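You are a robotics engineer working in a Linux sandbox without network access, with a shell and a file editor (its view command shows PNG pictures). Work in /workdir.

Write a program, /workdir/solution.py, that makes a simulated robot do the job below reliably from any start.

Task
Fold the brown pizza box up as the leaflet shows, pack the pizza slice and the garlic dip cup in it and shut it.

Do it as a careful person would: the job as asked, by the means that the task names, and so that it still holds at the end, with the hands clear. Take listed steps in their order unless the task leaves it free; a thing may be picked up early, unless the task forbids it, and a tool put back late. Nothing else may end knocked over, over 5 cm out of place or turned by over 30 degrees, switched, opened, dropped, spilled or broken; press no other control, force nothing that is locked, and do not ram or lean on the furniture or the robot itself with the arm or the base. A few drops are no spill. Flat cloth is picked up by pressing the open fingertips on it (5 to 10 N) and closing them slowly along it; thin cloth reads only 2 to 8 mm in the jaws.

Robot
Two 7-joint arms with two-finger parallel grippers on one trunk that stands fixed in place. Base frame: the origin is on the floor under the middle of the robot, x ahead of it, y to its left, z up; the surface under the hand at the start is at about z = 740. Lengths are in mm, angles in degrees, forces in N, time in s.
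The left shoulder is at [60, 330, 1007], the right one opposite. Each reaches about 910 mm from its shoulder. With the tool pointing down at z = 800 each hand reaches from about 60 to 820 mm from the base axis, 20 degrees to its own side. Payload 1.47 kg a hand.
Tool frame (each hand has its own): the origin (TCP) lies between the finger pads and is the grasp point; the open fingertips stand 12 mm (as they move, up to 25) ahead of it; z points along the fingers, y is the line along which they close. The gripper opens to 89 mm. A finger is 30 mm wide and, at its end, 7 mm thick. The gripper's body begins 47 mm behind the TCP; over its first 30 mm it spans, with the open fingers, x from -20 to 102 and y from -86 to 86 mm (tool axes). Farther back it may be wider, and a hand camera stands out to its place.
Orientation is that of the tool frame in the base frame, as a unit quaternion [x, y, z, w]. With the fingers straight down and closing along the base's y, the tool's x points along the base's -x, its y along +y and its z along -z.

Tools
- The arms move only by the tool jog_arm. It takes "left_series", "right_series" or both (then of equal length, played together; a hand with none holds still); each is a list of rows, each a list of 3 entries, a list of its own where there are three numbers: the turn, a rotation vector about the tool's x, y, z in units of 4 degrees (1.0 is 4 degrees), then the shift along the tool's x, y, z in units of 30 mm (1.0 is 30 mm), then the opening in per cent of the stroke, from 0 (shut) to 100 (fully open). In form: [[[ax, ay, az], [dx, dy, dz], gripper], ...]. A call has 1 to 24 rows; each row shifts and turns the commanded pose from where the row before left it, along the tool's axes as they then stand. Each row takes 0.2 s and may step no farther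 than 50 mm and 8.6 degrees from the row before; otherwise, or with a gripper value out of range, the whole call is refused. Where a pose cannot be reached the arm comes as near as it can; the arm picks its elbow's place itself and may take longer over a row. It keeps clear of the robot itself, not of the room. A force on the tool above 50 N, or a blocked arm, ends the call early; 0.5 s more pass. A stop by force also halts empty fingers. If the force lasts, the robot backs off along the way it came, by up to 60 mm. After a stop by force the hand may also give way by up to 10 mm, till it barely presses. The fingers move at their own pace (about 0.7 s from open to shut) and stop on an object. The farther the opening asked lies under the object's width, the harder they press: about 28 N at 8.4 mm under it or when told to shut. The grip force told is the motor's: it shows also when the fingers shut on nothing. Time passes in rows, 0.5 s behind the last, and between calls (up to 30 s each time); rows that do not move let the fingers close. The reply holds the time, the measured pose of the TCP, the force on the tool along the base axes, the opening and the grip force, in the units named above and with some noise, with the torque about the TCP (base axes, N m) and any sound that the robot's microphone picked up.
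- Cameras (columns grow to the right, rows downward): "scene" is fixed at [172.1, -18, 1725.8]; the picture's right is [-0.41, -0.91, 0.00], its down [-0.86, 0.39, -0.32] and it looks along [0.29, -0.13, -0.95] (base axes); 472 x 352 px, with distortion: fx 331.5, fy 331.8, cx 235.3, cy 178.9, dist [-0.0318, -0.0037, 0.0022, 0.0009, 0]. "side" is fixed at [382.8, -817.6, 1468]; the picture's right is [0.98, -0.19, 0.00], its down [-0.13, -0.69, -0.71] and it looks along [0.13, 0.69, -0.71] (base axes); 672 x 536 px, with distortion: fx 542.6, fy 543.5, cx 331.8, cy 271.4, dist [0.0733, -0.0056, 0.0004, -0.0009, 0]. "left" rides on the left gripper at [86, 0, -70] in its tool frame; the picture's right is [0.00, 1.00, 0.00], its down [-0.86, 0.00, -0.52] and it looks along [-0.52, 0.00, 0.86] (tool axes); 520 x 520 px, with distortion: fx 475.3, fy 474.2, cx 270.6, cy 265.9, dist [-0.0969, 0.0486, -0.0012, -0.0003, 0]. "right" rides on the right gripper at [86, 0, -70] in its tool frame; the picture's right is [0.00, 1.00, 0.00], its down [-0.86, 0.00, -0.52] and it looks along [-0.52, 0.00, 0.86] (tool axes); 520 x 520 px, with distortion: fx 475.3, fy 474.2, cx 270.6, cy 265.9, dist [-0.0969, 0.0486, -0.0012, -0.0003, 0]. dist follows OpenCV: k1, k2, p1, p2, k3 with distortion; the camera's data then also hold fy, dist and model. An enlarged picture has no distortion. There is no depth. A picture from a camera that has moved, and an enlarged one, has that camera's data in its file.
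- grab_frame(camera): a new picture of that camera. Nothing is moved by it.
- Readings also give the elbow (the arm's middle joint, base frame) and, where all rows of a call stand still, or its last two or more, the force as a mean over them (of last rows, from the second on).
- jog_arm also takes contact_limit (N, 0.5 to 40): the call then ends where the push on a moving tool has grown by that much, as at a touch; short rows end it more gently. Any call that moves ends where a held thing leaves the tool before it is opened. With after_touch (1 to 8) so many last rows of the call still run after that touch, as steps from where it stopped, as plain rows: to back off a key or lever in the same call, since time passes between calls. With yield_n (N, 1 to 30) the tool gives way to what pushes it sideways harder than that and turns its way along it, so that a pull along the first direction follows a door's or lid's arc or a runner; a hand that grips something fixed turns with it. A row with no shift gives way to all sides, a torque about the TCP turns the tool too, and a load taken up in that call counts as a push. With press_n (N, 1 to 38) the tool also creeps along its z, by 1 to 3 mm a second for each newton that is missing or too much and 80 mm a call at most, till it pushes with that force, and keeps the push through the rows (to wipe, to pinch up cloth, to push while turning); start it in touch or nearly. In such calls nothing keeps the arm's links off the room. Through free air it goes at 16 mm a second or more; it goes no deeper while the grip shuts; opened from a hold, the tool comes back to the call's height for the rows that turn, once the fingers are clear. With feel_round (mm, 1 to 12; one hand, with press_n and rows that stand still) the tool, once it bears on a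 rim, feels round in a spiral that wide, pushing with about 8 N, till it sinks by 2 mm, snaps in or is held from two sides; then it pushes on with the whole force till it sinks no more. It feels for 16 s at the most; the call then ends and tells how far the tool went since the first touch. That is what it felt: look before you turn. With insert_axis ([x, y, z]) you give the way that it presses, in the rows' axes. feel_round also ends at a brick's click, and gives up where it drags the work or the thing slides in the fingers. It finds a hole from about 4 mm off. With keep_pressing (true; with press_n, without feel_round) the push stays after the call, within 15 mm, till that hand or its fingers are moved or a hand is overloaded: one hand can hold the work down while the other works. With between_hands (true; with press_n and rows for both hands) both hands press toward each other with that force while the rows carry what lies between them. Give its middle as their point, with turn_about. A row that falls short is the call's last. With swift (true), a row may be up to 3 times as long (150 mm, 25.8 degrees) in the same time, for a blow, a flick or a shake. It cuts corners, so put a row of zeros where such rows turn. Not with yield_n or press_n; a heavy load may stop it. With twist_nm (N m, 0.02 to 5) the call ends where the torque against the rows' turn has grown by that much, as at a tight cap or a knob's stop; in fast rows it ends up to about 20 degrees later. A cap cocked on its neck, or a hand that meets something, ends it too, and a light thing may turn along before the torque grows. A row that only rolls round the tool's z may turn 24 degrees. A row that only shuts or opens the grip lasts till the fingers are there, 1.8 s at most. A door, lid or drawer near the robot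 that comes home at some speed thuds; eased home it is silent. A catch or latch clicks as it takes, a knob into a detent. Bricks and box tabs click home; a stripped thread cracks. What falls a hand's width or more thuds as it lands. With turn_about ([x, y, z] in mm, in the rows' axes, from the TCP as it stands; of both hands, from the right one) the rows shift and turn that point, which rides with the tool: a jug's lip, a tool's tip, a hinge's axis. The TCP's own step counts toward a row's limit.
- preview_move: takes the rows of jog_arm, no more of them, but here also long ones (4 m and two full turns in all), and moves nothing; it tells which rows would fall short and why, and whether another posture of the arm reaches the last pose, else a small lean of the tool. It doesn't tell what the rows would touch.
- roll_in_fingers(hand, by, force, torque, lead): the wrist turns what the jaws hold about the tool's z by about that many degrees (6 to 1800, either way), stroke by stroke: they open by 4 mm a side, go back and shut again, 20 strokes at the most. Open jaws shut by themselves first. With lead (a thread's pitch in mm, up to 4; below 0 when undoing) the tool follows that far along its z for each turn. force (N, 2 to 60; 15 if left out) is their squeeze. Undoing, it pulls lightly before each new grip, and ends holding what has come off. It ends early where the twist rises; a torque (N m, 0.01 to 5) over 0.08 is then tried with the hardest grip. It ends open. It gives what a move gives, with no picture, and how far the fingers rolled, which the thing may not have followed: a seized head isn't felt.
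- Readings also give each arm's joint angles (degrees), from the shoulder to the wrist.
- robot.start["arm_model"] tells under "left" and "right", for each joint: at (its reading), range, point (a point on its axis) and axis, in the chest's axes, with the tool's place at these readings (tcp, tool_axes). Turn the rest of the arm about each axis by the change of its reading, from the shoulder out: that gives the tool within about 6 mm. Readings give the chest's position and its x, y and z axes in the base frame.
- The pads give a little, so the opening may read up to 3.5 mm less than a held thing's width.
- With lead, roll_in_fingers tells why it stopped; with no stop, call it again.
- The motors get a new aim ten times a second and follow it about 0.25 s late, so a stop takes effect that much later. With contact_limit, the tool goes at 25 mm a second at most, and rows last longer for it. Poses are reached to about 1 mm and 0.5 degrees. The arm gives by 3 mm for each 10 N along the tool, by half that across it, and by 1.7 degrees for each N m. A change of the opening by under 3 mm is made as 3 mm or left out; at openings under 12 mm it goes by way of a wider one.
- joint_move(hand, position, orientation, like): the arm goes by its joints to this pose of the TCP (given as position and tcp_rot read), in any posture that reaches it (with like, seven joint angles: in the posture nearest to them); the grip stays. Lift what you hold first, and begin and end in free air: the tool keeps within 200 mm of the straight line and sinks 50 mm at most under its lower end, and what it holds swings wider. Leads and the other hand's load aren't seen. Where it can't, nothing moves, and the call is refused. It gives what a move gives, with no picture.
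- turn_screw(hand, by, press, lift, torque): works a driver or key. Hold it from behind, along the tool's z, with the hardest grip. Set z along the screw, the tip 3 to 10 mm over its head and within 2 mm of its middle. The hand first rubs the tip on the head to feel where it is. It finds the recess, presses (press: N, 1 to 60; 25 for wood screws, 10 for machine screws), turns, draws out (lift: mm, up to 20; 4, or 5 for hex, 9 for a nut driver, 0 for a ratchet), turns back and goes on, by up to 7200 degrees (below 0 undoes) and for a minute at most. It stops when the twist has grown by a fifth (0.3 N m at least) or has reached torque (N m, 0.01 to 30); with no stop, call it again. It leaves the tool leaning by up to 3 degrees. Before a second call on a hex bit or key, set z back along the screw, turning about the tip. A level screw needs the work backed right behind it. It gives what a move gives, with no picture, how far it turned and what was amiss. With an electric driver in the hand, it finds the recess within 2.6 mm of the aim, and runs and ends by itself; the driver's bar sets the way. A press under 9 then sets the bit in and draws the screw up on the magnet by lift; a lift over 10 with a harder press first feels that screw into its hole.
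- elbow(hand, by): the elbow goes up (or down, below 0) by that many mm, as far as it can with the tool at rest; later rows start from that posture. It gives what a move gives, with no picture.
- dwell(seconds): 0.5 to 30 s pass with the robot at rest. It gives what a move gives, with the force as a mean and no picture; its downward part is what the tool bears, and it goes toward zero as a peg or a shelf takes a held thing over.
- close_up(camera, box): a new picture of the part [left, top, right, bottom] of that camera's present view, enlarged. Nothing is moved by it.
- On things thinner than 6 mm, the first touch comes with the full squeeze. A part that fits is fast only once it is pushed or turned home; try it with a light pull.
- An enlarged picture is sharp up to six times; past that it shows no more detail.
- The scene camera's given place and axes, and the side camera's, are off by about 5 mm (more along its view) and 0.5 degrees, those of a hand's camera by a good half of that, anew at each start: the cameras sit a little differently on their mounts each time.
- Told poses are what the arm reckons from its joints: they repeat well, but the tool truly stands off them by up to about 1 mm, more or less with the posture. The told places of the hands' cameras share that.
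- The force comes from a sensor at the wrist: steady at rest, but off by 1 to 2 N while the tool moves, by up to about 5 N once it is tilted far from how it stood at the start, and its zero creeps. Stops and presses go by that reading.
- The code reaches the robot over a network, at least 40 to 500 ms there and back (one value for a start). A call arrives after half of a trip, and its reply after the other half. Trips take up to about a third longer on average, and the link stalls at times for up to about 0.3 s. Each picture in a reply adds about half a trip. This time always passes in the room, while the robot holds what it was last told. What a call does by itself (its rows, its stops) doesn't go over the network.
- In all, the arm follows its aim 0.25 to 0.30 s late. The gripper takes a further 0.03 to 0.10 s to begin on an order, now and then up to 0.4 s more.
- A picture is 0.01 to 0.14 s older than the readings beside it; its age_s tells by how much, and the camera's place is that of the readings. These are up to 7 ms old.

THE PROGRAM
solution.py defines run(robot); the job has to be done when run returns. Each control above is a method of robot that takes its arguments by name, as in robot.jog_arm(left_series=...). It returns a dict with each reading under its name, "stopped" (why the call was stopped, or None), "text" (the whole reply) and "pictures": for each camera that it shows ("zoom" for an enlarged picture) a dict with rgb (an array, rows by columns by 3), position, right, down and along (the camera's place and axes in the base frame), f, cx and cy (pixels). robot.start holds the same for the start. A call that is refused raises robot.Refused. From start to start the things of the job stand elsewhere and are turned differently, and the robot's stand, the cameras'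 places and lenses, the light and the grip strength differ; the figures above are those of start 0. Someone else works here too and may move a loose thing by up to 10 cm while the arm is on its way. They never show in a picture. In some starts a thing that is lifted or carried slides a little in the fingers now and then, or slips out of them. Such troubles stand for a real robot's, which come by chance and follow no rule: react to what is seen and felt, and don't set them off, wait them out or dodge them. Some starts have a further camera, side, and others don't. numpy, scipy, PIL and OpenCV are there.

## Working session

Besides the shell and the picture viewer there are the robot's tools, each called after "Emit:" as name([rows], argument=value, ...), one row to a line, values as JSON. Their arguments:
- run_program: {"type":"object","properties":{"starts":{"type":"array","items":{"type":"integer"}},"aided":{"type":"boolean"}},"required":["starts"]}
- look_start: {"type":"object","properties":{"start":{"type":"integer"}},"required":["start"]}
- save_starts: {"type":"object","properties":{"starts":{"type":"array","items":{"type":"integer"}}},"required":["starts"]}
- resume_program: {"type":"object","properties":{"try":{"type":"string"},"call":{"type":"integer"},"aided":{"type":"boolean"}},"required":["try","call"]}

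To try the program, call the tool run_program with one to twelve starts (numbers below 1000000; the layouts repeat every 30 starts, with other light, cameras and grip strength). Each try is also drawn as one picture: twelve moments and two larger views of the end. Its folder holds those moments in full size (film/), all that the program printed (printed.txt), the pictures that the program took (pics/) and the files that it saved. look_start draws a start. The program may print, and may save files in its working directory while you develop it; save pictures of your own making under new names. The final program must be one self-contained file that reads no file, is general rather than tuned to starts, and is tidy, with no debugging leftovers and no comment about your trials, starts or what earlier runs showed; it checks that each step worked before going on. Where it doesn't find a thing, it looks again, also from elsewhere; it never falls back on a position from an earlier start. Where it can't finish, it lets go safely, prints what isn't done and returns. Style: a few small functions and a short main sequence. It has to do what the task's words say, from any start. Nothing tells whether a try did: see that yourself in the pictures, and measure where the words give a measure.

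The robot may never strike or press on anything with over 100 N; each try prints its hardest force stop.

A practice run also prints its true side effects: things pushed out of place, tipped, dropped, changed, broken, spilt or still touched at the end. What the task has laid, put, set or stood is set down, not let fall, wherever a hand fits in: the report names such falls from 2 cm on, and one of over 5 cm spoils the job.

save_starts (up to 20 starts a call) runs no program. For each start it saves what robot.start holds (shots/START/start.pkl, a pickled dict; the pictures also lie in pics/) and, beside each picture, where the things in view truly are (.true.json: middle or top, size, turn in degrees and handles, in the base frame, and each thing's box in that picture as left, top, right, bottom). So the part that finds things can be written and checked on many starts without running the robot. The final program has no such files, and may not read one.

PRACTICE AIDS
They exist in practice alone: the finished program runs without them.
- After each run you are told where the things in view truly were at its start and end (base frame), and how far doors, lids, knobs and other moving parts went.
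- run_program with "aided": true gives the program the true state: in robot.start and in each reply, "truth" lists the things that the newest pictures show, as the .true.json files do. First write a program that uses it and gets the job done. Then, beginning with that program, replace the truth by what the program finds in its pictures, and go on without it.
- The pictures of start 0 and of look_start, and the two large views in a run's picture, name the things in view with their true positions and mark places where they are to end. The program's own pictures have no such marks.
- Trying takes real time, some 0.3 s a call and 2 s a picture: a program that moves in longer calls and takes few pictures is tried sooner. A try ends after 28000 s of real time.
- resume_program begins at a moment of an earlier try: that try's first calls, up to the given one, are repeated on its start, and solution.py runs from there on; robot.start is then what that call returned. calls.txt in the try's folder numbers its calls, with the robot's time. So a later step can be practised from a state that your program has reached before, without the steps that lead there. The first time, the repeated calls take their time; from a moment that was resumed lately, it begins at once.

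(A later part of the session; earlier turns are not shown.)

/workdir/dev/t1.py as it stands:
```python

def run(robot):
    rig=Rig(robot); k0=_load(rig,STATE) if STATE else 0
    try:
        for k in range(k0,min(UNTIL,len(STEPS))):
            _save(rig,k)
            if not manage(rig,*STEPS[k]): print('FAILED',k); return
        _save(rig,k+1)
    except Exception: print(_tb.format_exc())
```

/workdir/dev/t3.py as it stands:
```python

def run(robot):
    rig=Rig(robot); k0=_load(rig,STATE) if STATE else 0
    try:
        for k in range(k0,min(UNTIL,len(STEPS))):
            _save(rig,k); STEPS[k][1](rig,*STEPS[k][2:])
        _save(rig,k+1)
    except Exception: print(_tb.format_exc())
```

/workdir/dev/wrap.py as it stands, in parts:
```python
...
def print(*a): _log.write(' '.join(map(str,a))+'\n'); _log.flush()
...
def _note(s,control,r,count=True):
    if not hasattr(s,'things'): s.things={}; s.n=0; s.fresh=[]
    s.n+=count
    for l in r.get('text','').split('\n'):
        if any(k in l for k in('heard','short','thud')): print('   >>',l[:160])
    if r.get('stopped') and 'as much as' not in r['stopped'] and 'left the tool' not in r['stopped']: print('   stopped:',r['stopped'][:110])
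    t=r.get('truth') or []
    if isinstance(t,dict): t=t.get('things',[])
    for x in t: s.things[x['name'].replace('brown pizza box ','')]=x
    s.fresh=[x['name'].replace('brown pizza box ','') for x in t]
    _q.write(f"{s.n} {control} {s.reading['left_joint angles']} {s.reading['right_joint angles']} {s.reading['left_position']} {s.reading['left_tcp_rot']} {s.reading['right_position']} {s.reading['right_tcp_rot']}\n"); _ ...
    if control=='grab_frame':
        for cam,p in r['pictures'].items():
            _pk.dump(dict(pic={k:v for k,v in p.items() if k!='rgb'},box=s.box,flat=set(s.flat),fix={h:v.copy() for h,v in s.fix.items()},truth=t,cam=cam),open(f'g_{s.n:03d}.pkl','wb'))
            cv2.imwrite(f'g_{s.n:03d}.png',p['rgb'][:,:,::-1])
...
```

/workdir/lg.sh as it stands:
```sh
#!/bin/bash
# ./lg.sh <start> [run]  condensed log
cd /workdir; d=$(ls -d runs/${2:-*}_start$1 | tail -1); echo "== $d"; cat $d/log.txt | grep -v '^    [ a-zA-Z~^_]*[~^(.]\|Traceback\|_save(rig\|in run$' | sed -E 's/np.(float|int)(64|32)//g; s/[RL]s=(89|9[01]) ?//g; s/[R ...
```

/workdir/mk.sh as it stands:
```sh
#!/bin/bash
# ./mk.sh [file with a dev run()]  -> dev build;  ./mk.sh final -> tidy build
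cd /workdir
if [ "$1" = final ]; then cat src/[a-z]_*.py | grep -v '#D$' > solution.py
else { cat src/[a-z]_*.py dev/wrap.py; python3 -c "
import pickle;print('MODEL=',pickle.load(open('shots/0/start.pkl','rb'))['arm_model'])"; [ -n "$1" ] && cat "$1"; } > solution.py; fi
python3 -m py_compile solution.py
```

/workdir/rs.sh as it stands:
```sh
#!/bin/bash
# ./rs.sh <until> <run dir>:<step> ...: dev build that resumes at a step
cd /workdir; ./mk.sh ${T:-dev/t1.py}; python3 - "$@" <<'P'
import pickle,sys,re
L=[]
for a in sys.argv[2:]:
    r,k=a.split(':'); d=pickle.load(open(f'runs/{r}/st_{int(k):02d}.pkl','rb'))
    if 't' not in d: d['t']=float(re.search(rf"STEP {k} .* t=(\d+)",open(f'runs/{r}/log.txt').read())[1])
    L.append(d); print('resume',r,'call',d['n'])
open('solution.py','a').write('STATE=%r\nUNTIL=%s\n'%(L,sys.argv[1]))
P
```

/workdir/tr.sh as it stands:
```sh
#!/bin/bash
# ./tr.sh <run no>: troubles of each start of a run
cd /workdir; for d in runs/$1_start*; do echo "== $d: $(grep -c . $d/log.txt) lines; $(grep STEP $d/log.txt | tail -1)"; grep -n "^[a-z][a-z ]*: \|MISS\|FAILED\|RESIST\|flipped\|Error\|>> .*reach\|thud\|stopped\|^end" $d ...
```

Emit:
run_program(starts=[0,10,28,20,26,14], aided=true)

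```text
start 0: the program ran to its end; ended at 885 s after 485 calls; force stops 0; side effects: none; picture: runs/074_start0/film.png
truly, at the start (base frame, mm): brown pizza box middle [490.0, -152.0, 741.0], turned 144.0 degrees; pizza slice middle [671.0, 59.0, 750.0], turned -93.0 degrees; brown pizza box inside top [489.0, -154.0, 743.0], turned 144.0 degrees; garlic dip cup middle [447.0, 171.0, 752.0], turned -176.0 degrees; brown pizza box back wall middle [423.0, -246.0, 741.0], turned to -0.0 degrees (shut 90.0, open 0.0); brown pizza box right front ear middle [469.0, 8.0, 741.0], turned to -0.0 degrees (shut 90.0, open 0.0); brown pizza box right back ear middle [333.0, -181.0, 741.0], turned to 0.0 degrees (shut 90.0, open 0.0); brown pizza box right side middle [400.0, -88.0, 741.0], turned to 0.0 degrees (shut 90.0, open 0.0); brown pizza box left back ear middle [513.0, -310.0, 741.0], turned to 0.0 degrees (shut 90.0, open 0.0); brown pizza box left side middle [580.0, -217.0, 741.0], turned to 0.0 degrees (shut 90.0, open 0.0); brown pizza box lid middle [359.0, -336.0, 741.0], turned to 0.0 degrees (shut 90.0, open 0.0); brown pizza box front wall middle [558.0, -58.0, 741.0], turned to -0.0 degrees (shut 90.0, open 0.0); brown pizza box right lid wing middle [275.0, -280.0, 741.0], turned to 0.0 degrees (shut 90.0, open 0.0); brown pizza box inner wall middle [589.0, -14.0, 741.0], turned to 0.0 degrees (shut 90.0, open 0.0); brown pizza box wall top middle [574.0, -36.0, 741.0], turned to -0.0 degrees (shut 90.0, open 0.0); brown pizza box left lid wing middle [438.0, -397.0, 741.0], turned to 0.0 degrees (shut 90.0, open 0.0)
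truly, at the end (base frame, mm): brown pizza box middle [462.0, -118.0, 741.0], turned -179.0 degrees; pizza slice middle [429.0, -126.0, 753.0], turned -179.0 degrees; brown pizza box inside top [462.0, -119.0, 743.0], turned -179.0 degrees; garlic dip cup middle [498.0, -123.0, 755.0], turned -133.0 degrees; brown pizza box wall top middle [461.0, -29.0, 790.0], turned to 80.7 degrees (shut 90.0, open 0.0); brown pizza box front wall middle [460.0, -26.0, 766.0], turned to 89.5 degrees (shut 90.0, open 0.0); brown pizza box inner wall middle [461.0, -33.0, 767.0], turned to 98.3 degrees (shut 90.0, open 0.0); brown pizza box lid flap middle [461.0, -38.0, 763.0], turned to 85.1 degrees (shut 90.0, open 0.0); brown pizza box right front ear middle [403.0, -30.0, 765.0], turned to 89.6 degrees (shut 90.0, open 0.0); brown pizza box left front ear middle [518.0, -28.0, 765.0], turned to 89.6 degrees (shut 90.0, open 0.0); brown pizza box lid middle [462.0, -125.0, 786.0], turned to 94.6 degrees (shut 90.0, open 0.0); brown pizza box right lid wing middle [382.0, -124.0, 767.0], turned to 95.2 degrees (shut 90.0, open 0.0); brown pizza box right side middle [376.0, -119.0, 766.0], turned to 90.3 degrees (shut 90.0, open 0.0); brown pizza box left lid wing middle [542.0, -121.0, 767.0], turned to 95.3 degrees (shut 90.0, open 0.0); brown pizza box left side middle [549.0, -116.0, 766.0], turned to 90.1 degrees (shut 90.0, open 0.0); brown pizza box back wall middle [464.0, -210.0, 766.0], turned to 87.5 degrees (shut 90.0, open 0.0)
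truly, parts that move: brown pizza box back wall turns from 90 (shut) to 0 (open) degrees: -0 at the start, -0.2 to 90.5 on the way, 87.5 at the end; brown pizza box right front ear turns from 90 (shut) to 0 (open) degrees: -0 at the start, -63.5 to 144.7 on the way, 89.6 at the end; brown pizza box right back ear turns from 90 (shut) to 0 (open) degrees: 0 at the start, -63.5 to 149.9 on the way, 89.4 at the end; brown pizza box right side turns from 90 (shut) to 0 (open) degrees: 0 at the start, 0 to 156.2 on the way, 90.3 at the end; brown pizza box left back ear turns from 90 (shut) to 0 (open) degrees: 0 at the start, -38.8 to 150.3 on the way, 89.4 at the end; brown pizza box left side turns from 90 (shut) to 0 (open) degrees: 0 at the start, 0 to 149.5 on the way, 90.1 at the end; brown pizza box lid turns from 90 (shut) to 0 (open) degrees: 0 at the start, -1.4 to 94.7 on the way, 94.6 at the end; brown pizza box front wall turns from 90 (shut) to 0 (open) degrees: -0 at the start, -0.1 to 90.6 on the way, 89.5 at the end

start 10: the program ran to its end; ended at 824 s after 457 calls; force stops 0; side effects: none; picture: runs/074_start10/film.png
truly, at the start (base frame, mm): brown pizza box middle [619.0, -76.0, 741.0], turned -172.0 degrees; pizza slice middle [577.0, 204.0, 750.0], turned 7.0 degrees; brown pizza box inside top [619.0, -77.0, 743.0], turned -172.0 degrees; garlic dip cup middle [476.0, 120.0, 752.0], turned -98.0 degrees; brown pizza box inner wall middle [595.0, 93.0, 741.0], turned to 0.0 degrees (shut 90.0, open 0.0); brown pizza box right front ear middle [493.0, 25.0, 741.0], turned to -0.0 degrees (shut 90.0, open 0.0); brown pizza box wall top middle [599.0, 66.0, 741.0], turned to -0.0 degrees (shut 90.0, open 0.0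); brown pizza box front wall middle [603.0, 39.0, 741.0], turned to -0.0 degrees (shut 90.0, open 0.0); brown pizza box right side middle [510.0, -92.0, 741.0], turned to 0.0 degrees (shut 90.0, open 0.0); brown pizza box right back ear middle [527.0, -205.0, 741.0], turned to 0.0 degrees (shut 90.0, open 0.0); brown pizza box left front ear middle [712.0, 57.0, 741.0], turned to -0.0 degrees (shut 90.0, open 0.0); brown pizza box back wall middle [636.0, -190.0, 741.0], turned to -0.0 degrees (shut 90.0, open 0.0); brown pizza box right lid wing middle [553.0, -317.0, 741.0], turned to 0.0 degrees (shut 90.0, open 0.0)
truly, at the end (base frame, mm): brown pizza box middle [515.0, -117.0, 741.0], turned -179.0 degrees; pizza slice middle [483.0, -123.0, 753.0], turned 0.0 degrees; brown pizza box inside top [515.0, -119.0, 743.0], turned -179.0 degrees; garlic dip cup middle [552.0, -123.0, 755.0], turned -50.0 degrees; brown pizza box wall top middle [514.0, -29.0, 790.0], turned to 81.2 degrees (shut 90.0, open 0.0); brown pizza box front wall middle [514.0, -25.0, 766.0], turned to 89.5 degrees (shut 90.0, open 0.0); brown pizza box inner wall middle [514.0, -32.0, 767.0], turned to 97.8 degrees (shut 90.0, open 0.0); brown pizza box lid flap middle [514.0, -37.0, 763.0], turned to 85.1 degrees (shut 90.0, open 0.0); brown pizza box left front ear middle [571.0, -28.0, 766.0], turned to 89.6 degrees (shut 90.0, open 0.0); brown pizza box right front ear middle [457.0, -29.0, 765.0], turned to 89.6 degrees (shut 90.0, open 0.0); brown pizza box lid middle [515.0, -124.0, 786.0], turned to 94.6 degrees (shut 90.0, open 0.0); brown pizza box right side middle [429.0, -118.0, 766.0], turned to 90.5 degrees (shut 90.0, open 0.0); brown pizza box right lid wing middle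 [434.0, -123.0, 767.0], turned to 93.9 degrees (shut 90.0, open 0.0); brown pizza box left side middle [602.0, -116.0, 766.0], turned to 89.9 degrees (shut 90.0, open 0.0); brown pizza box left lid wing middle [596.0, -121.0, 767.0], turned to 93.7 degrees (shut 90.0, open 0.0); brown pizza box back wall middle [516.0, -210.0, 766.0], turned to 87.5 degrees (shut 90.0, open 0.0)
truly, parts that move: brown pizza box inner wall turns from 90 (shut) to 0 (open) degrees: 0 at the start, 0 to 110.1 on the way, 97.8 at the end; brown pizza box right front ear turns from 90 (shut) to 0 (open) degrees: -0 at the start, -67.3 to 147.1 on the way, 89.6 at the end; brown pizza box wall top turns from 90 (shut) to 0 (open) degrees: -0 at the start, -0 to 97.6 on the way, 81.2 at the end; brown pizza box front wall turns from 90 (shut) to 0 (open) degrees: -0 at the start, -0.1 to 90.6 on the way, 89.5 at the end; brown pizza box right side turns from 90 (shut) to 0 (open) degrees: 0 at the start, 0 to 157.4 on the way, 90.5 at the end; brown pizza box right back ear turns from 90 (shut) to 0 (open) degrees: 0 at the start, -67.2 to 151 on the way, 89.5 at the end; brown pizza box left front ear turns from 90 (shut) to 0 (open) degrees: -0 at the start, -34.3 to 145.8 on the way, 89.6 at the end; brown pizza box back wall turns from 90 (shut) to 0 (open) degrees: -0 at the start, -0.1 to 90.5 on the way, 87.5 at the end

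start 28: the program ran to its end; ended at 852 s after 471 calls; force stops 0; side effects: none; picture: runs/074_start28/film.png
truly, at the start (base frame, mm): brown pizza box middle [488.0, 40.0, 741.0], turned 175.0 degrees; pizza slice middle [776.0, 80.0, 750.0], turned -74.0 degrees; brown pizza box inside top [488.0, 38.0, 743.0], turned 175.0 degrees; garlic dip cup middle [593.0, 333.0, 752.0], turned -110.0 degrees; brown pizza box lid middle [467.0, -185.0, 741.0], turned to 0.0 degrees (shut 90.0, open 0.0); brown pizza box back wall middle [478.0, -75.0, 741.0], turned to -0.0 degrees (shut 90.0, open 0.0); brown pizza box right lid wing middle [366.0, -179.0, 741.0], turned to 0.0 degrees (shut 90.0, open 0.0); brown pizza box right back ear middle [368.0, -64.0, 741.0], turned to 0.0 degrees (shut 90.0, open 0.0); brown pizza box left lid wing middle [567.0, -198.0, 741.0], turned to 0.0 degrees (shut 90.0, open 0.0); brown pizza box right front ear middle [390.0, 167.0, 741.0], turned to -0.0 degrees (shut 90.0, open 0.0); brown pizza box left back ear middle [588.0, -85.0, 741.0], turned to 0.0 degrees (shut 90.0, open 0.0); brown pizza box lid flap middle [457.0, -291.0, 741.0], turned to 0.0 degrees (shut 90.0, open 0.0); brown pizza box inner wall middle [505.0, 209.0, 741.0], turned to 0.0 degrees (shut 90.0, open 0.0); brown pizza box wall top middle [502.0, 183.0, 741.0], turned to -0.0 degrees (shut 90.0, open 0.0); brown pizza box front wall middle [499.0, 155.0, 741.0], turned to -0.0 degrees (shut 90.0, open 0.0); brown pizza box right side middle [378.0, 51.0, 741.0], turned to 0.0 degrees (shut 90.0, open 0.0)
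truly, at the end (base frame, mm): brown pizza box middle [524.0, -123.0, 741.0], turned -179.0 degrees; pizza slice middle [490.0, -133.0, 753.0], turned -179.0 degrees; brown pizza box inside top [524.0, -125.0, 743.0], turned -179.0 degrees; garlic dip cup middle [559.0, -129.0, 755.0], turned -82.0 degrees; brown pizza box wall top middle [522.0, -35.0, 790.0], turned to 80.8 degrees (shut 90.0, open 0.0); brown pizza box front wall middle [522.0, -31.0, 766.0], turned to 89.5 degrees (shut 90.0, open 0.0); brown pizza box inner wall middle [522.0, -38.0, 767.0], turned to 98.3 degrees (shut 90.0, open 0.0); brown pizza box lid flap middle [522.0, -43.0, 763.0], turned to 85.1 degrees (shut 90.0, open 0.0); brown pizza box right front ear middle [465.0, -36.0, 765.0], turned to 89.6 degrees (shut 90.0, open 0.0); brown pizza box left front ear middle [579.0, -34.0, 766.0], turned to 89.6 degrees (shut 90.0, open 0.0); brown pizza box lid middle [524.0, -130.0, 786.0], turned to 94.6 degrees (shut 90.0, open 0.0); brown pizza box right side middle [437.0, -125.0, 766.0], turned to 90.5 degrees (shut 90.0, open 0.0); brown pizza box right lid wing middle [443.0, -129.0, 767.0], turned to 92.7 degrees (shut 90.0, open 0.0); brown pizza box left lid wing middle [605.0, -126.0, 767.0], turned to 93.7 degrees (shut 90.0, open 0.0); brown pizza box left side middle [610.0, -121.0, 766.0], turned to 89.8 degrees (shut 90.0, open 0.0); brown pizza box back wall middle [525.0, -216.0, 766.0], turned to 87.5 degrees (shut 90.0, open 0.0)
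truly, parts that move: brown pizza box lid turns from 90 (shut) to 0 (open) degrees: 0 at the start, -1.4 to 94.7 on the way, 94.6 at the end; brown pizza box back wall turns from 90 (shut) to 0 (open) degrees: -0 at the start, -0.1 to 90.5 on the way, 87.5 at the end; brown pizza box right lid wing turns from 90 (shut) to 0 (open) degrees: 0 at the start, 0 to 158.1 on the way, 92.7 at the end; brown pizza box right back ear turns from 90 (shut) to 0 (open) degrees: 0 at the start, -56.1 to 150.6 on the way, 89.5 at the end; brown pizza box left lid wing turns from 90 (shut) to 0 (open) degrees: 0 at the start, 0 to 159.7 on the way, 93.7 at the end; brown pizza box right front ear turns from 90 (shut) to 0 (open) degrees: -0 at the start, -56.2 to 145 on the way, 89.6 at the end; brown pizza box left back ear turns from 90 (shut) to 0 (open) degrees: 0 at the start, -35.4 to 151.2 on the way, 89.4 at the end; brown pizza box lid flap turns from 90 (shut) to 0 (open) degrees: 0 at the start, 0 to 117.5 on the way, 85.1 at the end

start 20: the program ran to its end; ended at 893 s after 460 calls; force stops 0; side effects: none; picture: runs/074_start20/film.png
truly, at the start (base frame, mm): brown pizza box middle [449.0, -111.0, 741.0], turned 161.0 degrees; pizza slice middle [546.0, 120.0, 750.0], turned -83.0 degrees; brown pizza box inside top [448.0, -112.0, 743.0], turned 161.0 degrees; garlic dip cup middle [363.0, 241.0, 752.0], turned -120.0 degrees; brown pizza box back wall middle [411.0, -220.0, 741.0], turned to -0.0 degrees (shut 90.0, open 0.0); brown pizza box left side middle [554.0, -147.0, 741.0], turned to 0.0 degrees (shut 90.0, open 0.0); brown pizza box right side middle [344.0, -75.0, 741.0], turned to 0.0 degrees (shut 90.0, open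 0.0); brown pizza box left back ear middle [516.0, -255.0, 741.0], turned to 0.0 degrees (shut 90.0, open 0.0); brown pizza box right back ear middle [307.0, -184.0, 741.0], turned to 0.0 degrees (shut 90.0, open 0.0); brown pizza box front wall middle [487.0, -1.0, 741.0], turned to -0.0 degrees (shut 90.0, open 0.0); brown pizza box lid middle [375.0, -325.0, 741.0], turned to 0.0 degrees (shut 90.0, open 0.0); brown pizza box wall top middle [495.0, 25.0, 741.0], turned to -0.0 degrees (shut 90.0, open 0.0); brown pizza box left front ear middle [592.0, -35.0, 741.0], turned to -0.0 degrees (shut 90.0, open 0.0); brown pizza box inner wall middle [504.0, 50.0, 741.0], turned to 0.0 degrees (shut 90.0, open 0.0); brown pizza box right front ear middle [383.0, 36.0, 741.0], turned to -0.0 degrees (shut 90.0, open 0.0); brown pizza box left lid wing middle [469.0, -360.0, 741.0], turned to 0.0 degrees (shut 90.0, open 0.0)
truly, at the end (base frame, mm): brown pizza box middle [453.0, -119.0, 741.0], turned 179.0 degrees; pizza slice middle [422.0, -125.0, 753.0], turned 179.0 degrees; brown pizza box inside top [453.0, -121.0, 743.0], turned 179.0 degrees; garlic dip cup middle [486.0, -126.0, 755.0], turned -84.0 degrees; brown pizza box wall top middle [454.0, -31.0, 790.0], turned to 81.1 degrees (shut 90.0, open 0.0); brown pizza box front wall middle [454.0, -28.0, 766.0], turned to 89.5 degrees (shut 90.0, open 0.0); brown pizza box inner wall middle [454.0, -35.0, 767.0], turned to 97.9 degrees (shut 90.0, open 0.0); brown pizza box lid flap middle [454.0, -39.0, 763.0], turned to 85.1 degrees (shut 90.0, open 0.0); brown pizza box left front ear middle [511.0, -32.0, 766.0], turned to 89.6 degrees (shut 90.0, open 0.0); brown pizza box right front ear middle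 [397.0, -30.0, 765.0], turned to 89.6 degrees (shut 90.0, open 0.0); brown pizza box lid middle [453.0, -126.0, 786.0], turned to 94.6 degrees (shut 90.0, open 0.0); brown pizza box right lid wing middle [372.0, -123.0, 767.0], turned to 94.8 degrees (shut 90.0, open 0.0); brown pizza box right side middle [367.0, -119.0, 766.0], turned to 90.6 degrees (shut 90.0, open 0.0); brown pizza box left lid wing middle [533.0, -125.0, 767.0], turned to 94.8 degrees (shut 90.0, open 0.0); brown pizza box left side middle [539.0, -120.0, 766.0], turned to 90.0 degrees (shut 90.0, open 0.0); brown pizza box back wall middle [452.0, -212.0, 766.0], turned to 87.5 degrees (shut 90.0, open 0.0)
truly, parts that move: brown pizza box back wall turns from 90 (shut) to 0 (open) degrees: -0 at the start, -0.1 to 90.5 on the way, 87.5 at the end; brown pizza box left side turns from 90 (shut) to 0 (open) degrees: 0 at the start, 0 to 149.7 on the way, 90 at the end; brown pizza box right side turns from 90 (shut) to 0 (open) degrees: 0 at the start, 0 to 155.6 on the way, 90.6 at the end; brown pizza box left back ear turns from 90 (shut) to 0 (open) degrees: 0 at the start, -39.8 to 150.4 on the way, 89.4 at the end; brown pizza box right back ear turns from 90 (shut) to 0 (open) degrees: 0 at the start, -61.5 to 149.7 on the way, 89.5 at the end; brown pizza box front wall turns from 90 (shut) to 0 (open) degrees: -0 at the start, -0.1 to 90.6 on the way, 89.5 at the end; brown pizza box lid turns from 90 (shut) to 0 (open) degrees: 0 at the start, -1.4 to 94.7 on the way, 94.6 at the end; brown pizza box wall top turns from 90 (shut) to 0 (open) degrees: -0 at the start, -0.4 to 97.1 on the way, 81.1 at the end

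start 26: the program ran to its end; ended at 969 s after 430 calls; force stops 0; side effects: none; picture: runs/074_start26/film.png
truly, at the start (base frame, mm): brown pizza box middle [388.0, -192.0, 741.0], turned -173.0 degrees; pizza slice middle [365.0, 185.0, 750.0], turned 151.0 degrees; brown pizza box inside top [388.0, -194.0, 743.0], turned -173.0 degrees; garlic dip cup middle [536.0, 110.0, 752.0], turned 152.0 degrees; brown pizza box left side middle [498.0, -179.0, 741.0], turned to 0.0 degrees (shut 90.0, open 0.0); brown pizza box back wall middle [402.0, -307.0, 741.0], turned to -0.0 degrees (shut 90.0, open 0.0); brown pizza box inner wall middle [367.0, -24.0, 741.0], turned to 0.0 degrees (shut 90.0, open 0.0); brown pizza box left back ear middle [512.0, -293.0, 741.0], turned to 0.0 degrees (shut 90.0, open 0.0); brown pizza box right side middle [278.0, -206.0, 741.0], turned to 0.0 degrees (shut 90.0, open 0.0); brown pizza box front wall middle [374.0, -77.0, 741.0], turned to -0.0 degrees (shut 90.0, open 0.0); brown pizza box right back ear middle [293.0, -320.0, 741.0], turned to 0.0 degrees (shut 90.0, open 0.0); brown pizza box wall top middle [371.0, -50.0, 741.0], turned to -0.0 degrees (shut 90.0, open 0.0); brown pizza box left front ear middle [483.0, -62.0, 741.0], turned to -0.0 degrees (shut 90.0, open 0.0); brown pizza box right front ear middle [264.0, -89.0, 741.0], turned to -0.0 degrees (shut 90.0, open 0.0); brown pizza box lid middle [416.0, -417.0, 741.0], turned to 0.0 degrees (shut 90.0, open 0.0); brown pizza box left lid wing middle [516.0, -408.0, 741.0], turned to 0.0 degrees (shut 90.0, open 0.0)
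truly, at the end (base frame, mm): brown pizza box middle [436.0, -117.0, 741.0], turned -179.0 degrees; pizza slice middle [402.0, -124.0, 753.0], turned -179.0 degrees; brown pizza box inside top [436.0, -119.0, 743.0], turned -179.0 degrees; brown pizza box wall top middle [434.0, -28.0, 790.0], turned to 81.3 degrees (shut 90.0, open 0.0); brown pizza box front wall middle [434.0, -25.0, 766.0], turned to 89.5 degrees (shut 90.0, open 0.0); brown pizza box inner wall middle [434.0, -32.0, 767.0], turned to 97.7 degrees (shut 90.0, open 0.0); brown pizza box lid flap middle [434.0, -37.0, 763.0], turned to 85.1 degrees (shut 90.0, open 0.0); brown pizza box right front ear middle [377.0, -30.0, 765.0], turned to 89.6 degrees (shut 90.0, open 0.0); brown pizza box lid middle [436.0, -124.0, 786.0], turned to 94.7 degrees (shut 90.0, open 0.0); brown pizza box right side middle [350.0, -119.0, 766.0], turned to 91.2 degrees (shut 90.0, open 0.0); brown pizza box right lid wing middle [355.0, -123.0, 767.0], turned to 94.6 degrees (shut 90.0, open 0.0); brown pizza box left lid wing middle [516.0, -119.0, 767.0], turned to 94.1 degrees (shut 90.0, open 0.0); brown pizza box left side middle [522.0, -115.0, 766.0], turned to 89.6 degrees (shut 90.0, open 0.0); brown pizza box back wall middle [438.0, -209.0, 766.0], turned to 87.5 degrees (shut 90.0, open 0.0); brown pizza box right back ear middle [379.0, -207.0, 765.0], turned to 89.5 degrees (shut 90.0, open 0.0); brown pizza box left back ear middle [497.0, -204.0, 766.0], turned to 89.4 degrees (shut 90.0, open 0.0)
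truly, parts that move: brown pizza box left side turns from 90 (shut) to 0 (open) degrees: 0 at the start, 0 to 148.5 on the way, 89.6 at the end; brown pizza box back wall turns from 90 (shut) to 0 (open) degrees: -0 at the start, -0.1 to 90.5 on the way, 87.5 at the end; brown pizza box inner wall turns from 90 (shut) to 0 (open) degrees: 0 at the start, 0 to 107.6 on the way, 97.7 at the end; brown pizza box left back ear turns from 90 (shut) to 0 (open) degrees: 0 at the start, -35.1 to 149.8 on the way, 89.4 at the end; brown pizza box right side turns from 90 (shut) to 0 (open) degrees: 0 at the start, 0 to 155.6 on the way, 91.2 at the end; brown pizza box front wall turns from 90 (shut) to 0 (open) degrees: -0 at the start, -0.2 to 90.5 on the way, 89.5 at the end; brown pizza box right back ear turns from 90 (shut) to 0 (open) degrees: 0 at the start, -61.7 to 151.3 on the way, 89.5 at the end; brown pizza box wall top turns from 90 (shut) to 0 (open) degrees: -0 at the start, -0.3 to 97.1 on the way, 81.3 at the end

start 14: the program ran to its end; ended at 516 s after 255 calls; force stops 1, the hardest at 50 N; side effects: none; picture: runs/074_start14/film.png
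truly, at the start (base frame, mm): brown pizza box middle [474.0, -7.0, 741.0], turned -165.0 degrees; pizza slice middle [651.0, 331.0, 750.0], turned -4.0 degrees; brown pizza box inside top [475.0, -9.0, 743.0], turned -165.0 degrees; garlic dip cup middle [382.0, 245.0, 752.0], turned -46.0 degrees; brown pizza box right side middle [367.0, -36.0, 741.0], turned to 0.0 degrees (shut 90.0, open 0.0); brown pizza box right back ear middle [398.0, -147.0, 741.0], turned to 0.0 degrees (shut 90.0, open 0.0); brown pizza box back wall middle [505.0, -119.0, 741.0], turned to -0.0 degrees (shut 90.0, open 0.0); brown pizza box right front ear middle [337.0, 77.0, 741.0], turned to -0.0 degrees (shut 90.0, open 0.0); brown pizza box front wall middle [444.0, 104.0, 741.0], turned to -0.0 degrees (shut 90.0, open 0.0); brown pizza box right lid wing middle [437.0, -255.0, 741.0], turned to 0.0 degrees (shut 90.0, open 0.0); brown pizza box wall top middle [437.0, 131.0, 741.0], turned to -0.0 degrees (shut 90.0, open 0.0); brown pizza box lid middle [534.0, -226.0, 741.0], turned to 0.0 degrees (shut 90.0, open 0.0); brown pizza box left side middle [581.0, 22.0, 741.0], turned to 0.0 degrees (shut 90.0, open 0.0); brown pizza box left back ear middle [611.0, -89.0, 741.0], turned to 0.0 degrees (shut 90.0, open 0.0); brown pizza box inner wall middle [430.0, 157.0, 741.0], turned to 0.0 degrees (shut 90.0, open 0.0); brown pizza box left front ear middle [550.0, 135.0, 741.0], turned to -0.0 degrees (shut 90.0, open 0.0)
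truly, at the end (base frame, mm): brown pizza box middle [471.0, -120.0, 741.0], turned -179.0 degrees; pizza slice middle [651.0, 331.0, 750.0], turned -4.0 degrees; brown pizza box inside top [471.0, -122.0, 743.0], turned -179.0 degrees; garlic dip cup middle [382.0, 245.0, 752.0], turned -46.0 degrees; brown pizza box back wall middle [474.0, -236.0, 741.0], turned to 0.0 degrees (shut 90.0, open 0.0); brown pizza box inner wall middle [468.0, 27.0, 781.0], turned to 21.0 degrees (shut 90.0, open 0.0); brown pizza box right side middle [383.0, -123.0, 766.0], turned to 86.3 degrees (shut 90.0, open 0.0); brown pizza box right back ear middle [371.0, -234.0, 764.0], turned to -33.2 degrees (shut 90.0, open 0.0); brown pizza box left back ear middle [571.0, -232.0, 765.0], turned to -18.5 degrees (shut 90.0, open 0.0); brown pizza box left side middle [560.0, -118.0, 766.0], turned to 85.8 degrees (shut 90.0, open 0.0); brown pizza box wall top middle [468.0, 20.0, 755.0], turned to 43.0 degrees (shut 90.0, open 0.0); brown pizza box right front ear middle [410.0, -30.0, 767.0], turned to 83.2 degrees (shut 90.0, open 0.0); brown pizza box left front ear middle [528.0, -28.0, 768.0], turned to 84.6 degrees (shut 90.0, open 0.0); brown pizza box front wall middle [468.0, -5.0, 747.0], turned to 13.1 degrees (shut 90.0, open 0.0); brown pizza box lid middle [477.0, -347.0, 741.0], turned to -0.0 degrees (shut 90.0, open 0.0); brown pizza box right lid wing middle [377.0, -352.0, 742.0], turned to 0.3 degrees (shut 90.0, open 0.0)
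truly, parts that move: brown pizza box right side turns from 90 (shut) to 0 (open) degrees: 0 at the start, 0 to 156.4 on the way, 86.3 at the end; brown pizza box right back ear turns from 90 (shut) to 0 (open) degrees: 0 at the start, -64.2 to 0 on the way, -33.2 at the end; brown pizza box back wall turns from 90 (shut) to 0 (open) degrees: -0 at the start, -0.1 to 1.4 on the way, 0 at the end; brown pizza box right front ear turns from 90 (shut) to 0 (open) degrees: -0 at the start, -64.3 to 146.1 on the way, 83.2 at the end; brown pizza box front wall turns from 90 (shut) to 0 (open) degrees: -0 at the start, -0.1 to 88.1 on the way, 13.1 at the end; brown pizza box right lid wing turns from 90 (shut) to 0 (open) degrees: 0 at the start, 0 to 0.4 on the way, 0.3 at the end; brown pizza box wall top turns from 90 (shut) to 0 (open) degrees: -0 at the start, -0 to 90.2 on the way, 43 at the end; brown pizza box lid turns from 90 (shut) to 0 (open) degrees: 0 at the start, -0.6 to 0.1 on the way, -0 at the end
```

```bash
cd /workdir; ./tr.sh 074; ./lg.sh 14 074 | sed -n '/STEP 6/,$p' | cut -c1-170
```

```text
== runs/074_start0: 254 lines; STEP 18  #485 t=885 at [ 461.  -117.9] 1
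126:   >> left hand out of reach, approached as far as the arm can: row 3 (row 3: joint 6 at its end (1 is at the shoulder); short by 34.0 mm and 0.0 degrees)
213:MISSED 3   #406 t=737 box[ 0.2 -9.9] yaw0.3 tilt25 | Rs=90 Ls=90 fw=90 wt=81 iw=98 Rbe=85 Lbe=85 bw=25 Rw=95 Lw=95 fl=69
253:end [-0.1 -0.1] #484 t=882 box[ 1.  -0.1] yaw0.0 | Rfe=90 Lfe=90 fw=90 wt=81 iw=98 Rbe=89 Lbe=89 bw=88 lid=95 Rw=95 Lw=95 fl=85
== runs/074_start10: 245 lines; STEP 18  #457 t=824 at [ 514.5 -117. ] 1
204:MISSED 3   #378 t=680 box[  0.7 -13. ] yaw0.3 tilt29 | Rs=91 Ls=90 fw=90 wt=81 iw=98 Rbe=86 Lbe=85 bw=29 Rw=94 Lw=94 fl=69
244:end [-0.2 -0.2] #456 t=822 box[0.5 0. ] yaw0.3 | Rfe=90 Lfe=90 fw=90 wt=81 iw=98 Rbe=90 Lbe=89 bw=88 lid=95 Rw=94 Lw=94 fl=85
== runs/074_start14: 116 lines; STEP 6 front wall #153 t=304 at [ 471.7 -124.4] 1
95:   stopped: stopped in row 1 (right hand): the force on the tool passed its limit at 50 N (the readings are from after the
96:front wall: stopped in row 1 (right hand): the force on the tool passed its limit at 50 N (the readings are from after the stop); the commanded pose is now the measure
105:front wall: the panel's edge slips off the finger
114:front wall: the panel's edge slips off the finger
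116:FAILED 6
== runs/074_start20: 245 lines; STEP 18  #460 t=893 at [ 451.8 -120.3] -1
118:   >> left hand out of reach, approached as far as the arm can: row 3 (row 3: joint 6 at its end (1 is at the shoulder); short by 22.0 mm and 0.0 degrees)
244:end [-0.2 -0.2] #459 t=890 box[1.2 1.3] yaw-0.2 | Rfe=90 Lfe=90 fw=90 wt=81 iw=98 Rbe=90 Lbe=89 bw=88 lid=95 Rw=95 Lw=95 fl=85
== runs/074_start26: 237 lines; STEP 18  #430 t=969 at [ 435.2 -115.8] 1
112:   >> left hand out of reach, approached as far as the arm can: row 4 (row 4: joint 6 at its end (1 is at the shoulder); short by 30.0 mm and 0.0 degrees)
196:MISSED 3   #351 t=788 box[ 1.  -9.9] yaw-0.5 tilt27 | Rs=91 Ls=90 fw=90 wt=81 iw=98 Rbe=87 Lbe=85 bw=27 Rw=95 Lw=94 fl=68
236:end [-0.2 -0.2] #429 t=966 box[ 0.8 -1.2] yaw-0.5 | Rfe=90 Lfe=90 fw=90 wt=81 iw=98 Rbe=90 Lbe=89 bw=88 lid=95 Rw=95 Lw=94 fl=85
== runs/074_start28: 254 lines; STEP 18  #471 t=852 at [ 522.3 -123.5] 1
198:MISSED 3   #355 t=644 box[  1.5 -12.8] yaw-0.2 tilt29 | Rs=91 Ls=90 fw=90 wt=81 iw=98 Rbe=86 Lbe=85 bw=29 Rw=93 Lw=94 fl=69
225:pack the cup: the dip cup is not in the box
253:end [-0.2 -0.2] #470 t=850 box[1.7 0.5] yaw-0.3 | Rfe=90 Lfe=90 fw=90 wt=81 iw=98 Rbe=90 Lbe=89 bw=88 lid=95 Rw=93 Lw=94 fl=85
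STEP 6 front wall #153 t=304 at [471.7 -124.4] 1
hold R p[-1.4 -65.6 28.7] F[-0.1 -4.4 35.1] g47.3 | Rs=88 Ls=87 Rfe=83 Lfe=85 
locate 79 #156 t=310 box[0.4 1.4] yaw-0.0 | Rs=88 Ls=87 Rfe=83 Lfe=85 
 lift z0=0.3 at=0.3 F0=[-0. -0.3 0.6] F=[-0.2 16.2 3.1]
 z=7.5 F=[-0.7 15.7 1.3] Rs=88 Ls=87 Rfe=83 Lfe=85 wt=5 iw=5 
 z=16.9 F=[-1.5 16.6 3.] Rs=88 Ls=87 Rfe=83 Lfe=85 wt=10 iw=11 
 z=23.5 F=[0.1 16.2 4.5] Rs=88 Ls=87 Rfe=83 Lfe=85 wt=14 iw=15 
 z=30.3 F=[-0.5 13.8 6.4] Rs=88 Ls=87 Rfe=83 Lfe=85 wt=15 iw=24 
 z=37.8 F=[0.6 11.7 8.9] Rs=88 Ls=87 Rfe=83 Lfe=85 wt=12 iw=42 
released #167 t=331 box[0.4 0.4] yaw-0.0 | Rs=88 Ls=87 Rfe=83 Lfe=85 fw=1 iw=17 
edge L p[-3.1 146.8 21.5] F[0.4 0.3 0.4] g88.7 | Rs=88 Ls=87 Rfe=83 Lfe=85 fw=1 wt=1 iw=18 
hook L p[-1.6 118.3 55.3] e[1.5 2.8 -0.5] F[0.5 4. 2.3] g88.7 | Rs=88 Ls=87 Rfe=83 Lfe=85 fw=6 wt=14 iw=52 
hooked L p[-6. 152.5 36.2] e[0.5 -0.1 -0.4] F[-0.4 1.4 0.8] g16.0 | Rs=88 Ls=87 Rfe=83 Lfe=85 fw=9 wt=9 iw=46 
pinched L p[-5.5 156.1 35.5] e[0.7 -1.3 -0.5] F[-0.4 -3.2 1.6] g3.2 | Rs=88 Ls=87 Rfe=83 Lfe=85 fw=7 wt=13 iw=50 lid=-1
8 52.2 L p[-5.9 154.9 40.5] e[1.4 2.6 -2.1] F[2.5 2.2 -0.4] g3.2 | Rs=88 Ls=87 Rfe=83 Lfe=85 fw=13 wt=11 iw=47 lid=-1
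12 52.3 L p[-6. 151.1 45.2] e[2.5 9.3 -1.8] F[-0. 13.9 4.1] g3.2 | Rs=88 Ls=87 Rfe=83 Lfe=85 fw=17 wt=12 iw=47 lid=-1
14 53.0 L p[-6.1 145.2 48.8] e[3.3 13.4 -1.3] F[0.1 19. 7.] g3.2 | Rs=88 Ls=87 Rfe=83 Lfe=85 fw=20 wt=16 iw=51 lid=-1
16 53.1 L p[-5.9 138.2 51.3] e[4.2 14.7 -0.8] F[-0.8 19.9 8.7] g3.2 | Rs=88 Ls=87 Rfe=83 Lfe=85 fw=22 wt=23 iw=52 
18 52.2 L p[-6.2 130.5 52.] e[4.4 15.2 -0.4] F[-0. 20.9 9.1] g3.2 | Rs=88 Ls=87 Rfe=83 Lfe=85 fw=22 wt=50 iw=35 
20 50.8 L p[-6. 123.1 50.3] e[5.4 16.5 -0.7] F[0.5 20.8 8.3] g3.2 | Rs=88 Ls=87 Rfe=83 Lfe=85 fw=21 wt=75 iw=21 
22 49.5 L p[-6. 118.6 49.] e[6. 17.3 -0.5] F[0.8 22.7 9.2] g3.2 | Rs=88 Ls=87 Rfe=83 Lfe=85 fw=22 wt=88 iw=14 
26 49.0 L p[-6.2 118.1 49.1] e[6.1 18.5 -1.5] F[0.8 23.2 8.5] g3.2 | Rs=88 Ls=87 Rfe=83 Lfe=85 fw=22 wt=90 iw=11 
32 48.2 L p[-6.2 115. 53.5] e[6.3 16.6 0.3] F[0.8 21.7 9.4] g3.2 | Rs=88 Ls=87 Rfe=83 Lfe=85 fw=28 wt=89 iw=6 
36 50.1 L p[-6.3 118.6 58.8] e[-0.1 2.9 -2.5] F[-1.7 3.7 -0.8] g3.2 | Rs=88 Ls=87 Rfe=83 Lfe=85 fw=32 wt=64 iw=20 
up L p[-5.3 80.6 85.1] e[0.9 1.1 -1.2] F[-1.1 3.7 -5.6] g3.2 | Rs=86 Ls=86 fw=88 wt=17 iw=4 bw=1
 stopped: stopped in row 1 (right hand): the force on the tool passed its limit at 50 N (the readings are from after the
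front wall: stopped in row 1 (right hand): the force on the tool passed its limit at 50 N (the readings are from after the stop); the commanded pose is now the measured o
TROUBLE #185 t=369 box[2.4 0.4] yaw-0.0 | Rs=86 Ls=86 Rfe=84 Lfe=85 fw=47 wt=32 iw=14 
survey 82 #198 t=393 box[0.8 0.5] yaw-0.2 | 
hold R p[-1.8 -67.4 29.] F[-0.7 -5.1 35.1] g46.8 | Rs=86 Ls=86 Rfe=84 Lfe=85 fw=47 wt=32 iw=14 
locate 7 #205 t=412 box[-1.4 0.2] yaw-1.1 | Rs=86 Ls=86 Rfe=84 Lfe=85 fw=47 wt=32 iw=14 
 lift z0=1.2 at=-12.0 F0=[0.4 0.7 3.2] F=[1.7 -0.4 -1.4]
released #211 t=424 box[-1.4 1.2] yaw-1.1 | Rs=86 Ls=86 Rfe=83 Lfe=85 fw=8 wt=71 iw=35 
 lift z0=0.5 at=-12.1 F0=[-0.4 1.1 2.4] F=[2.8 0.1 0.2]
released #217 t=435 box[-1.4 1.2] yaw-1.1 | Rs=86 Ls=86 Rfe=83 Lfe=85 fw=3 wt=56 iw=27 
front wall: the panel's edge slips off the finger
TROUBLE #217 t=435 box[-1.4 1.2] yaw-1.1 | Rs=86 Ls=86 Rfe=83 Lfe=85 fw=3 wt=56 iw=27 
survey 83 #231 t=461 box[0.8 0.4] yaw-0.3 | 
hold R p[-2.4 -65.9 28.9] F[-0.5 -5. 35.2] g46.8 | Rs=86 Ls=86 Rfe=83 Lfe=85 fw=14 wt=43 iw=21 
locate 8 #238 t=480 box[-1.3 -0.] yaw-1.2 | Rs=86 Ls=86 Rfe=83 Lfe=85 fw=14 wt=43 iw=21 
 lift z0=0.7 at=-12.4 F0=[0.3 0.7 1.9] F=[2. 0.4 0.4]
released #244 t=492 box[-1.3 1.] yaw-1.2 | Rs=86 Ls=86 Rfe=83 Lfe=85 fw=4 wt=49 iw=23 
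 lift z0=0.6 at=-13.0 F0=[-0.7 0.3 1.2] F=[3.1 0.8 1.4]
released #250 t=503 box[-0.3 0.9] yaw-1.2 | Rs=86 Ls=86 Rfe=83 Lfe=85 fw=5 wt=48 iw=23 
front wall: the panel's edge slips off the finger
TROUBLE #250 t=503 box[-0.3 0.9] yaw-1.2 | Rs=86 Ls=86 Rfe=83 Lfe=85 fw=5 wt=48 iw=23 
FAILED 6
```

```bash
cd /workdir; python3 - <<'E'
import re
for l in open('runs/074_start14/q.txt'):
    n=int(l.split()[0])
    if 153<=n<=187:
        v=re.findall(r'\[[^\]]*\]',l); print(n,l.split()[1],v[2],v[4],v[5])
E
sed -n '180,187p' runs/074_start14/calls.txt; cat runs/074_start14/printed.txt | head; ./lg.sh 28 074 | sed -n '/STEP 16/,/STEP 17/p' | cut -c1-140
```

```text
153 grab_frame [467.2, 32.4, 935.4] [472.1, -190.1, 768.9] [0.644, 0.657, 0.279, -0.275]
154 jog_arm [468.0, 32.0, 935.6] [471.4, -190.0, 768.7] [0.646, 0.657, 0.279, -0.271]
155 jog_arm [477.1, 5.1, 929.0] [471.3, -189.9, 768.6] [0.646, 0.657, 0.279, -0.271]
156 grab_frame [477.1, 5.1, 929.0] [471.3, -189.9, 768.6] [0.646, 0.657, 0.279, -0.271]
157 jog_arm [465.8, 31.4, 793.1] [471.3, -189.9, 768.6] [0.646, 0.657, 0.279, -0.271]
158 jog_arm [465.5, 30.4, 764.5] [471.3, -189.8, 768.6] [0.646, 0.657, 0.279, -0.271]
159 jog_arm [465.6, 30.5, 758.7] [471.3, -189.8, 768.6] [0.646, 0.657, 0.279, -0.27]
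160 jog_arm [466.0, 25.3, 758.3] [471.3, -189.7, 768.6] [0.645, 0.658, 0.279, -0.27]
161 jog_arm [466.5, 24.9, 758.3] [471.3, -189.8, 768.6] [0.645, 0.658, 0.279, -0.27]
162 jog_arm [466.3, 23.6, 765.3] [471.3, -190.0, 768.6] [0.646, 0.658, 0.278, -0.27]
163 jog_arm [466.0, 21.1, 774.6] [471.3, -190.2, 768.6] [0.646, 0.658, 0.278, -0.27]
164 jog_arm [466.2, 17.9, 781.1] [471.3, -190.3, 768.6] [0.646, 0.658, 0.278, -0.27]
165 jog_arm [466.3, 13.2, 788.0] [471.4, -190.4, 768.6] [0.645, 0.659, 0.278, -0.269]
166 jog_arm [466.0, 4.9, 795.6] [471.4, -190.4, 768.6] [0.645, 0.659, 0.278, -0.269]
167 jog_arm [466.8, 31.3, 761.8] [471.4, -190.4, 768.7] [0.645, 0.659, 0.278, -0.269]
168 jog_arm [465.8, 22.3, 761.5] [471.5, -190.3, 768.7] [0.645, 0.659, 0.278, -0.269]
169 jog_arm [467.8, -6.2, 795.3] [471.5, -190.3, 768.7] [0.645, 0.659, 0.278, -0.269]
170 jog_arm [462.8, 28.0, 776.2] [471.5, -190.2, 768.7] [0.645, 0.659, 0.278, -0.27]
171 jog_arm [463.2, 31.6, 775.5] [471.5, -190.0, 768.7] [0.645, 0.659, 0.278, -0.27]
172 jog_arm [462.9, 30.4, 780.5] [471.4, -189.9, 768.7] [0.645, 0.659, 0.278, -0.27]
173 jog_arm [462.8, 26.6, 785.2] [471.4, -189.8, 768.7] [0.645, 0.659, 0.278, -0.269]
174 jog_arm [462.8, 20.6, 788.8] [471.4, -190.0, 768.7] [0.645, 0.659, 0.277, -0.269]
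175 jog_arm [463.2, 13.7, 791.3] [471.4, -190.4, 768.6] [0.645, 0.659, 0.278, -0.269]
176 jog_arm [463.0, 6.0, 792.0] [471.2, -190.4, 768.7] [0.645, 0.659, 0.277, -0.268]
177 jog_arm [463.3, -1.4, 790.3] [471.2, -190.7, 768.7] [0.645, 0.659, 0.277, -0.268]
178 jog_arm [463.4, -5.9, 789.0] [471.4, -191.0, 768.7] [0.645, 0.659, 0.277, -0.268]
179 jog_arm [463.2, -6.4, 789.1] [471.4, -191.3, 768.7] [0.645, 0.659, 0.277, -0.268]
180 jog_arm [463.3, -9.5, 793.5] [471.4, -191.5, 768.7] [0.646, 0.659, 0.278, -0.267]
181 jog_arm [463.1, -5.9, 798.8] [471.4, -191.5, 768.7] [0.646, 0.658, 0.279, -0.268]
182 jog_arm [464.6, -43.5, 824.9] [471.7, -191.1, 769.2] [0.646, 0.658, 0.278, -0.268]
183 dwell [464.8, -43.9, 825.1] [472.1, -191.1, 769.1] [0.647, 0.657, 0.279, -0.268]
184 jog_arm [463.9, -13.6, 820.3] [472.1, -190.7, 769.0] [0.646, 0.658, 0.279, -0.268]
185 jog_arm [465.0, -14.1, 820.5] [472.1, -191.7, 770.7] [0.646, 0.658, 0.279, -0.27]
186 jog_arm [463.5, -13.3, 819.3] [473.0, -191.2, 769.7] [0.646, 0.658, 0.277, -0.271]
187 jog_arm [463.8, -12.6, 938.5] [473.0, -191.1, 769.7] [0.646, 0.658, 0.277, -0.271]
180 356.8 s jog_arm
181 359.3 s jog_arm
182 362.2 s jog_arm
183 365.9 s dwell
184 368.1 s jog_arm
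185 369.1 s jog_arm
186 371.7 s jog_arm
187 374.9 s jog_arm
STEP 16 pack the cup #383 t=695 at [523.4 -125.1] 1
locate 56 #385 t=697 box[0.8 -0.] yaw-0.2 | fw=90 wt=81 iw=98 lid=-1 Rw=93 Lw=94 fl=69
food #385 dip cup - true(box)[79.1 456.5 12.] yaw159 tilt0
 seen 0 
food #391 dip cup true(box)[79.1 456.5 12.] yaw159 tilt0 err[-1. 0.] 65.0
grip 0.0 L p[77.3 456.6 27.] e[-0.8 0.1 -0.] F[0.1 -0.2 -0.1] g43.5 | fw=90 wt=81 iw=98 Lbe=85 bw=29 lid=-1 Rw=93 Lw=94 fl=69
over 0.0 L p[38.1 -6. 114.5] e[2.1 -0. -0.1] F[0.5 -0.1 0.3] g43.5 | fw=90 wt=81 iw=98 Lbe=85 bw=29 Lw=94 fl=69
food #400 dip cup - true(box)[150. 401. 12.] yaw160 tilt0
down 0.0 L p[37.6 -5.8 28.7] e[-0.5 0.2 -0.9] F[-0.1 0. -0.3] g43.5 | fw=90 wt=81 iw=98 Lbe=85 bw=29 Lw=94 fl=69
locate 56 #405 t=733 box[0.7 -0.1] yaw-0.2 | fw=90 wt=81 iw=98 lid=-1 Rw=93 Lw=94 fl=69
food #405 dip cup - true(box)[149.9 401. 12.] yaw160 tilt0
 seen 0 
pack the cup: the dip cup is not in the box
TROUBLE #405 t=733 box[0.7 -0.1] yaw-0.2 | fw=90 wt=81 iw=98 lid=-1 Rw=93 Lw=94 fl=69
survey 31 #417 t=748 box[0.2 0.9] yaw0.4 | lid=-1 Rw=93 Lw=94 fl=69
locate 56 #419 t=753 box[1.1 0.2] yaw-0.1 | fw=90 wt=81 iw=98 Lbe=85 bw=29 Rw=93 Lw=94
food #419 dip cup - true(box)[150.2 401.3 12.] yaw160 tilt0
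 seen 0 
food #425 dip cup true(box)[150.2 401.3 12.] yaw160 tilt0 err[-1. 0.] 64.0
grip 17.1 L p[148.7 400.5 26.4] e[-0.5 -0.8 -0.6] F[0.2 -0.3 -0.4] g47.2 | fw=90 wt=81 iw=98 lid=-1 Rw=93 Lw=94 fl=69
over 18.0 L p[34.7 -5.5 113.8] e[-1.3 0.5 -0.8] F[0.5 0.1 -0.8] g47.2 | fw=90 wt=81 iw=98 Lbe=85 bw=29 lid=-1 Lw=94
food #434 dip cup - true(box)[36. -5.5 99.] yaw7 tilt0
down 18.1 L p[35. -6. 29.2] e[0.3 -0.5 -0.4] F[0.2 -0.3 -0.5] g47.2 | fw=90 wt=81 iw=98 Lbe=85 bw=29 lid=-1 Lw=94
locate 56 #439 t=787 box[0.8 0.2] yaw-0.2 | fw=90 wt=81 iw=98 Lbe=85 bw=29 Rw=93 Lw=94
food #439 dip cup - true(box)[35.7 -6.5 15.] yaw7 tilt0
 seen 422 [35. -6. 26.6]
STEP 17 shut the lid #439 t=787 at [523.2 -125.2] 1
```

```bash
cd /workdir; python3 - <<'E'
s=open('dev/wrap.py').read()
s=s.replace("""{s.reading['right_tcp_rot']}\\n")""","""{s.reading['right_tcp_rot']} {s.reading['left_wrist_force']} {s.reading['right_wrist_force']}\\n")""")
open('dev/wrap.py','w').write(s)
E
cat > dev/q.py <<'E'
import re,sys
for l in open(f'runs/{sys.argv[1]}/q.txt'):
    n=int(l.split()[0])
    if int(sys.argv[2])<=n<=int(sys.argv[3]):
        v=re.findall(r'\[[^\]]*\]',l); print(n,l.split()[1][:5],'L',v[2],v[6],'R',v[4],v[7])
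E
T=dev/t3.py ./rs.sh 7 074_start14:6
```

```text
resume 074_start14 call 153
```

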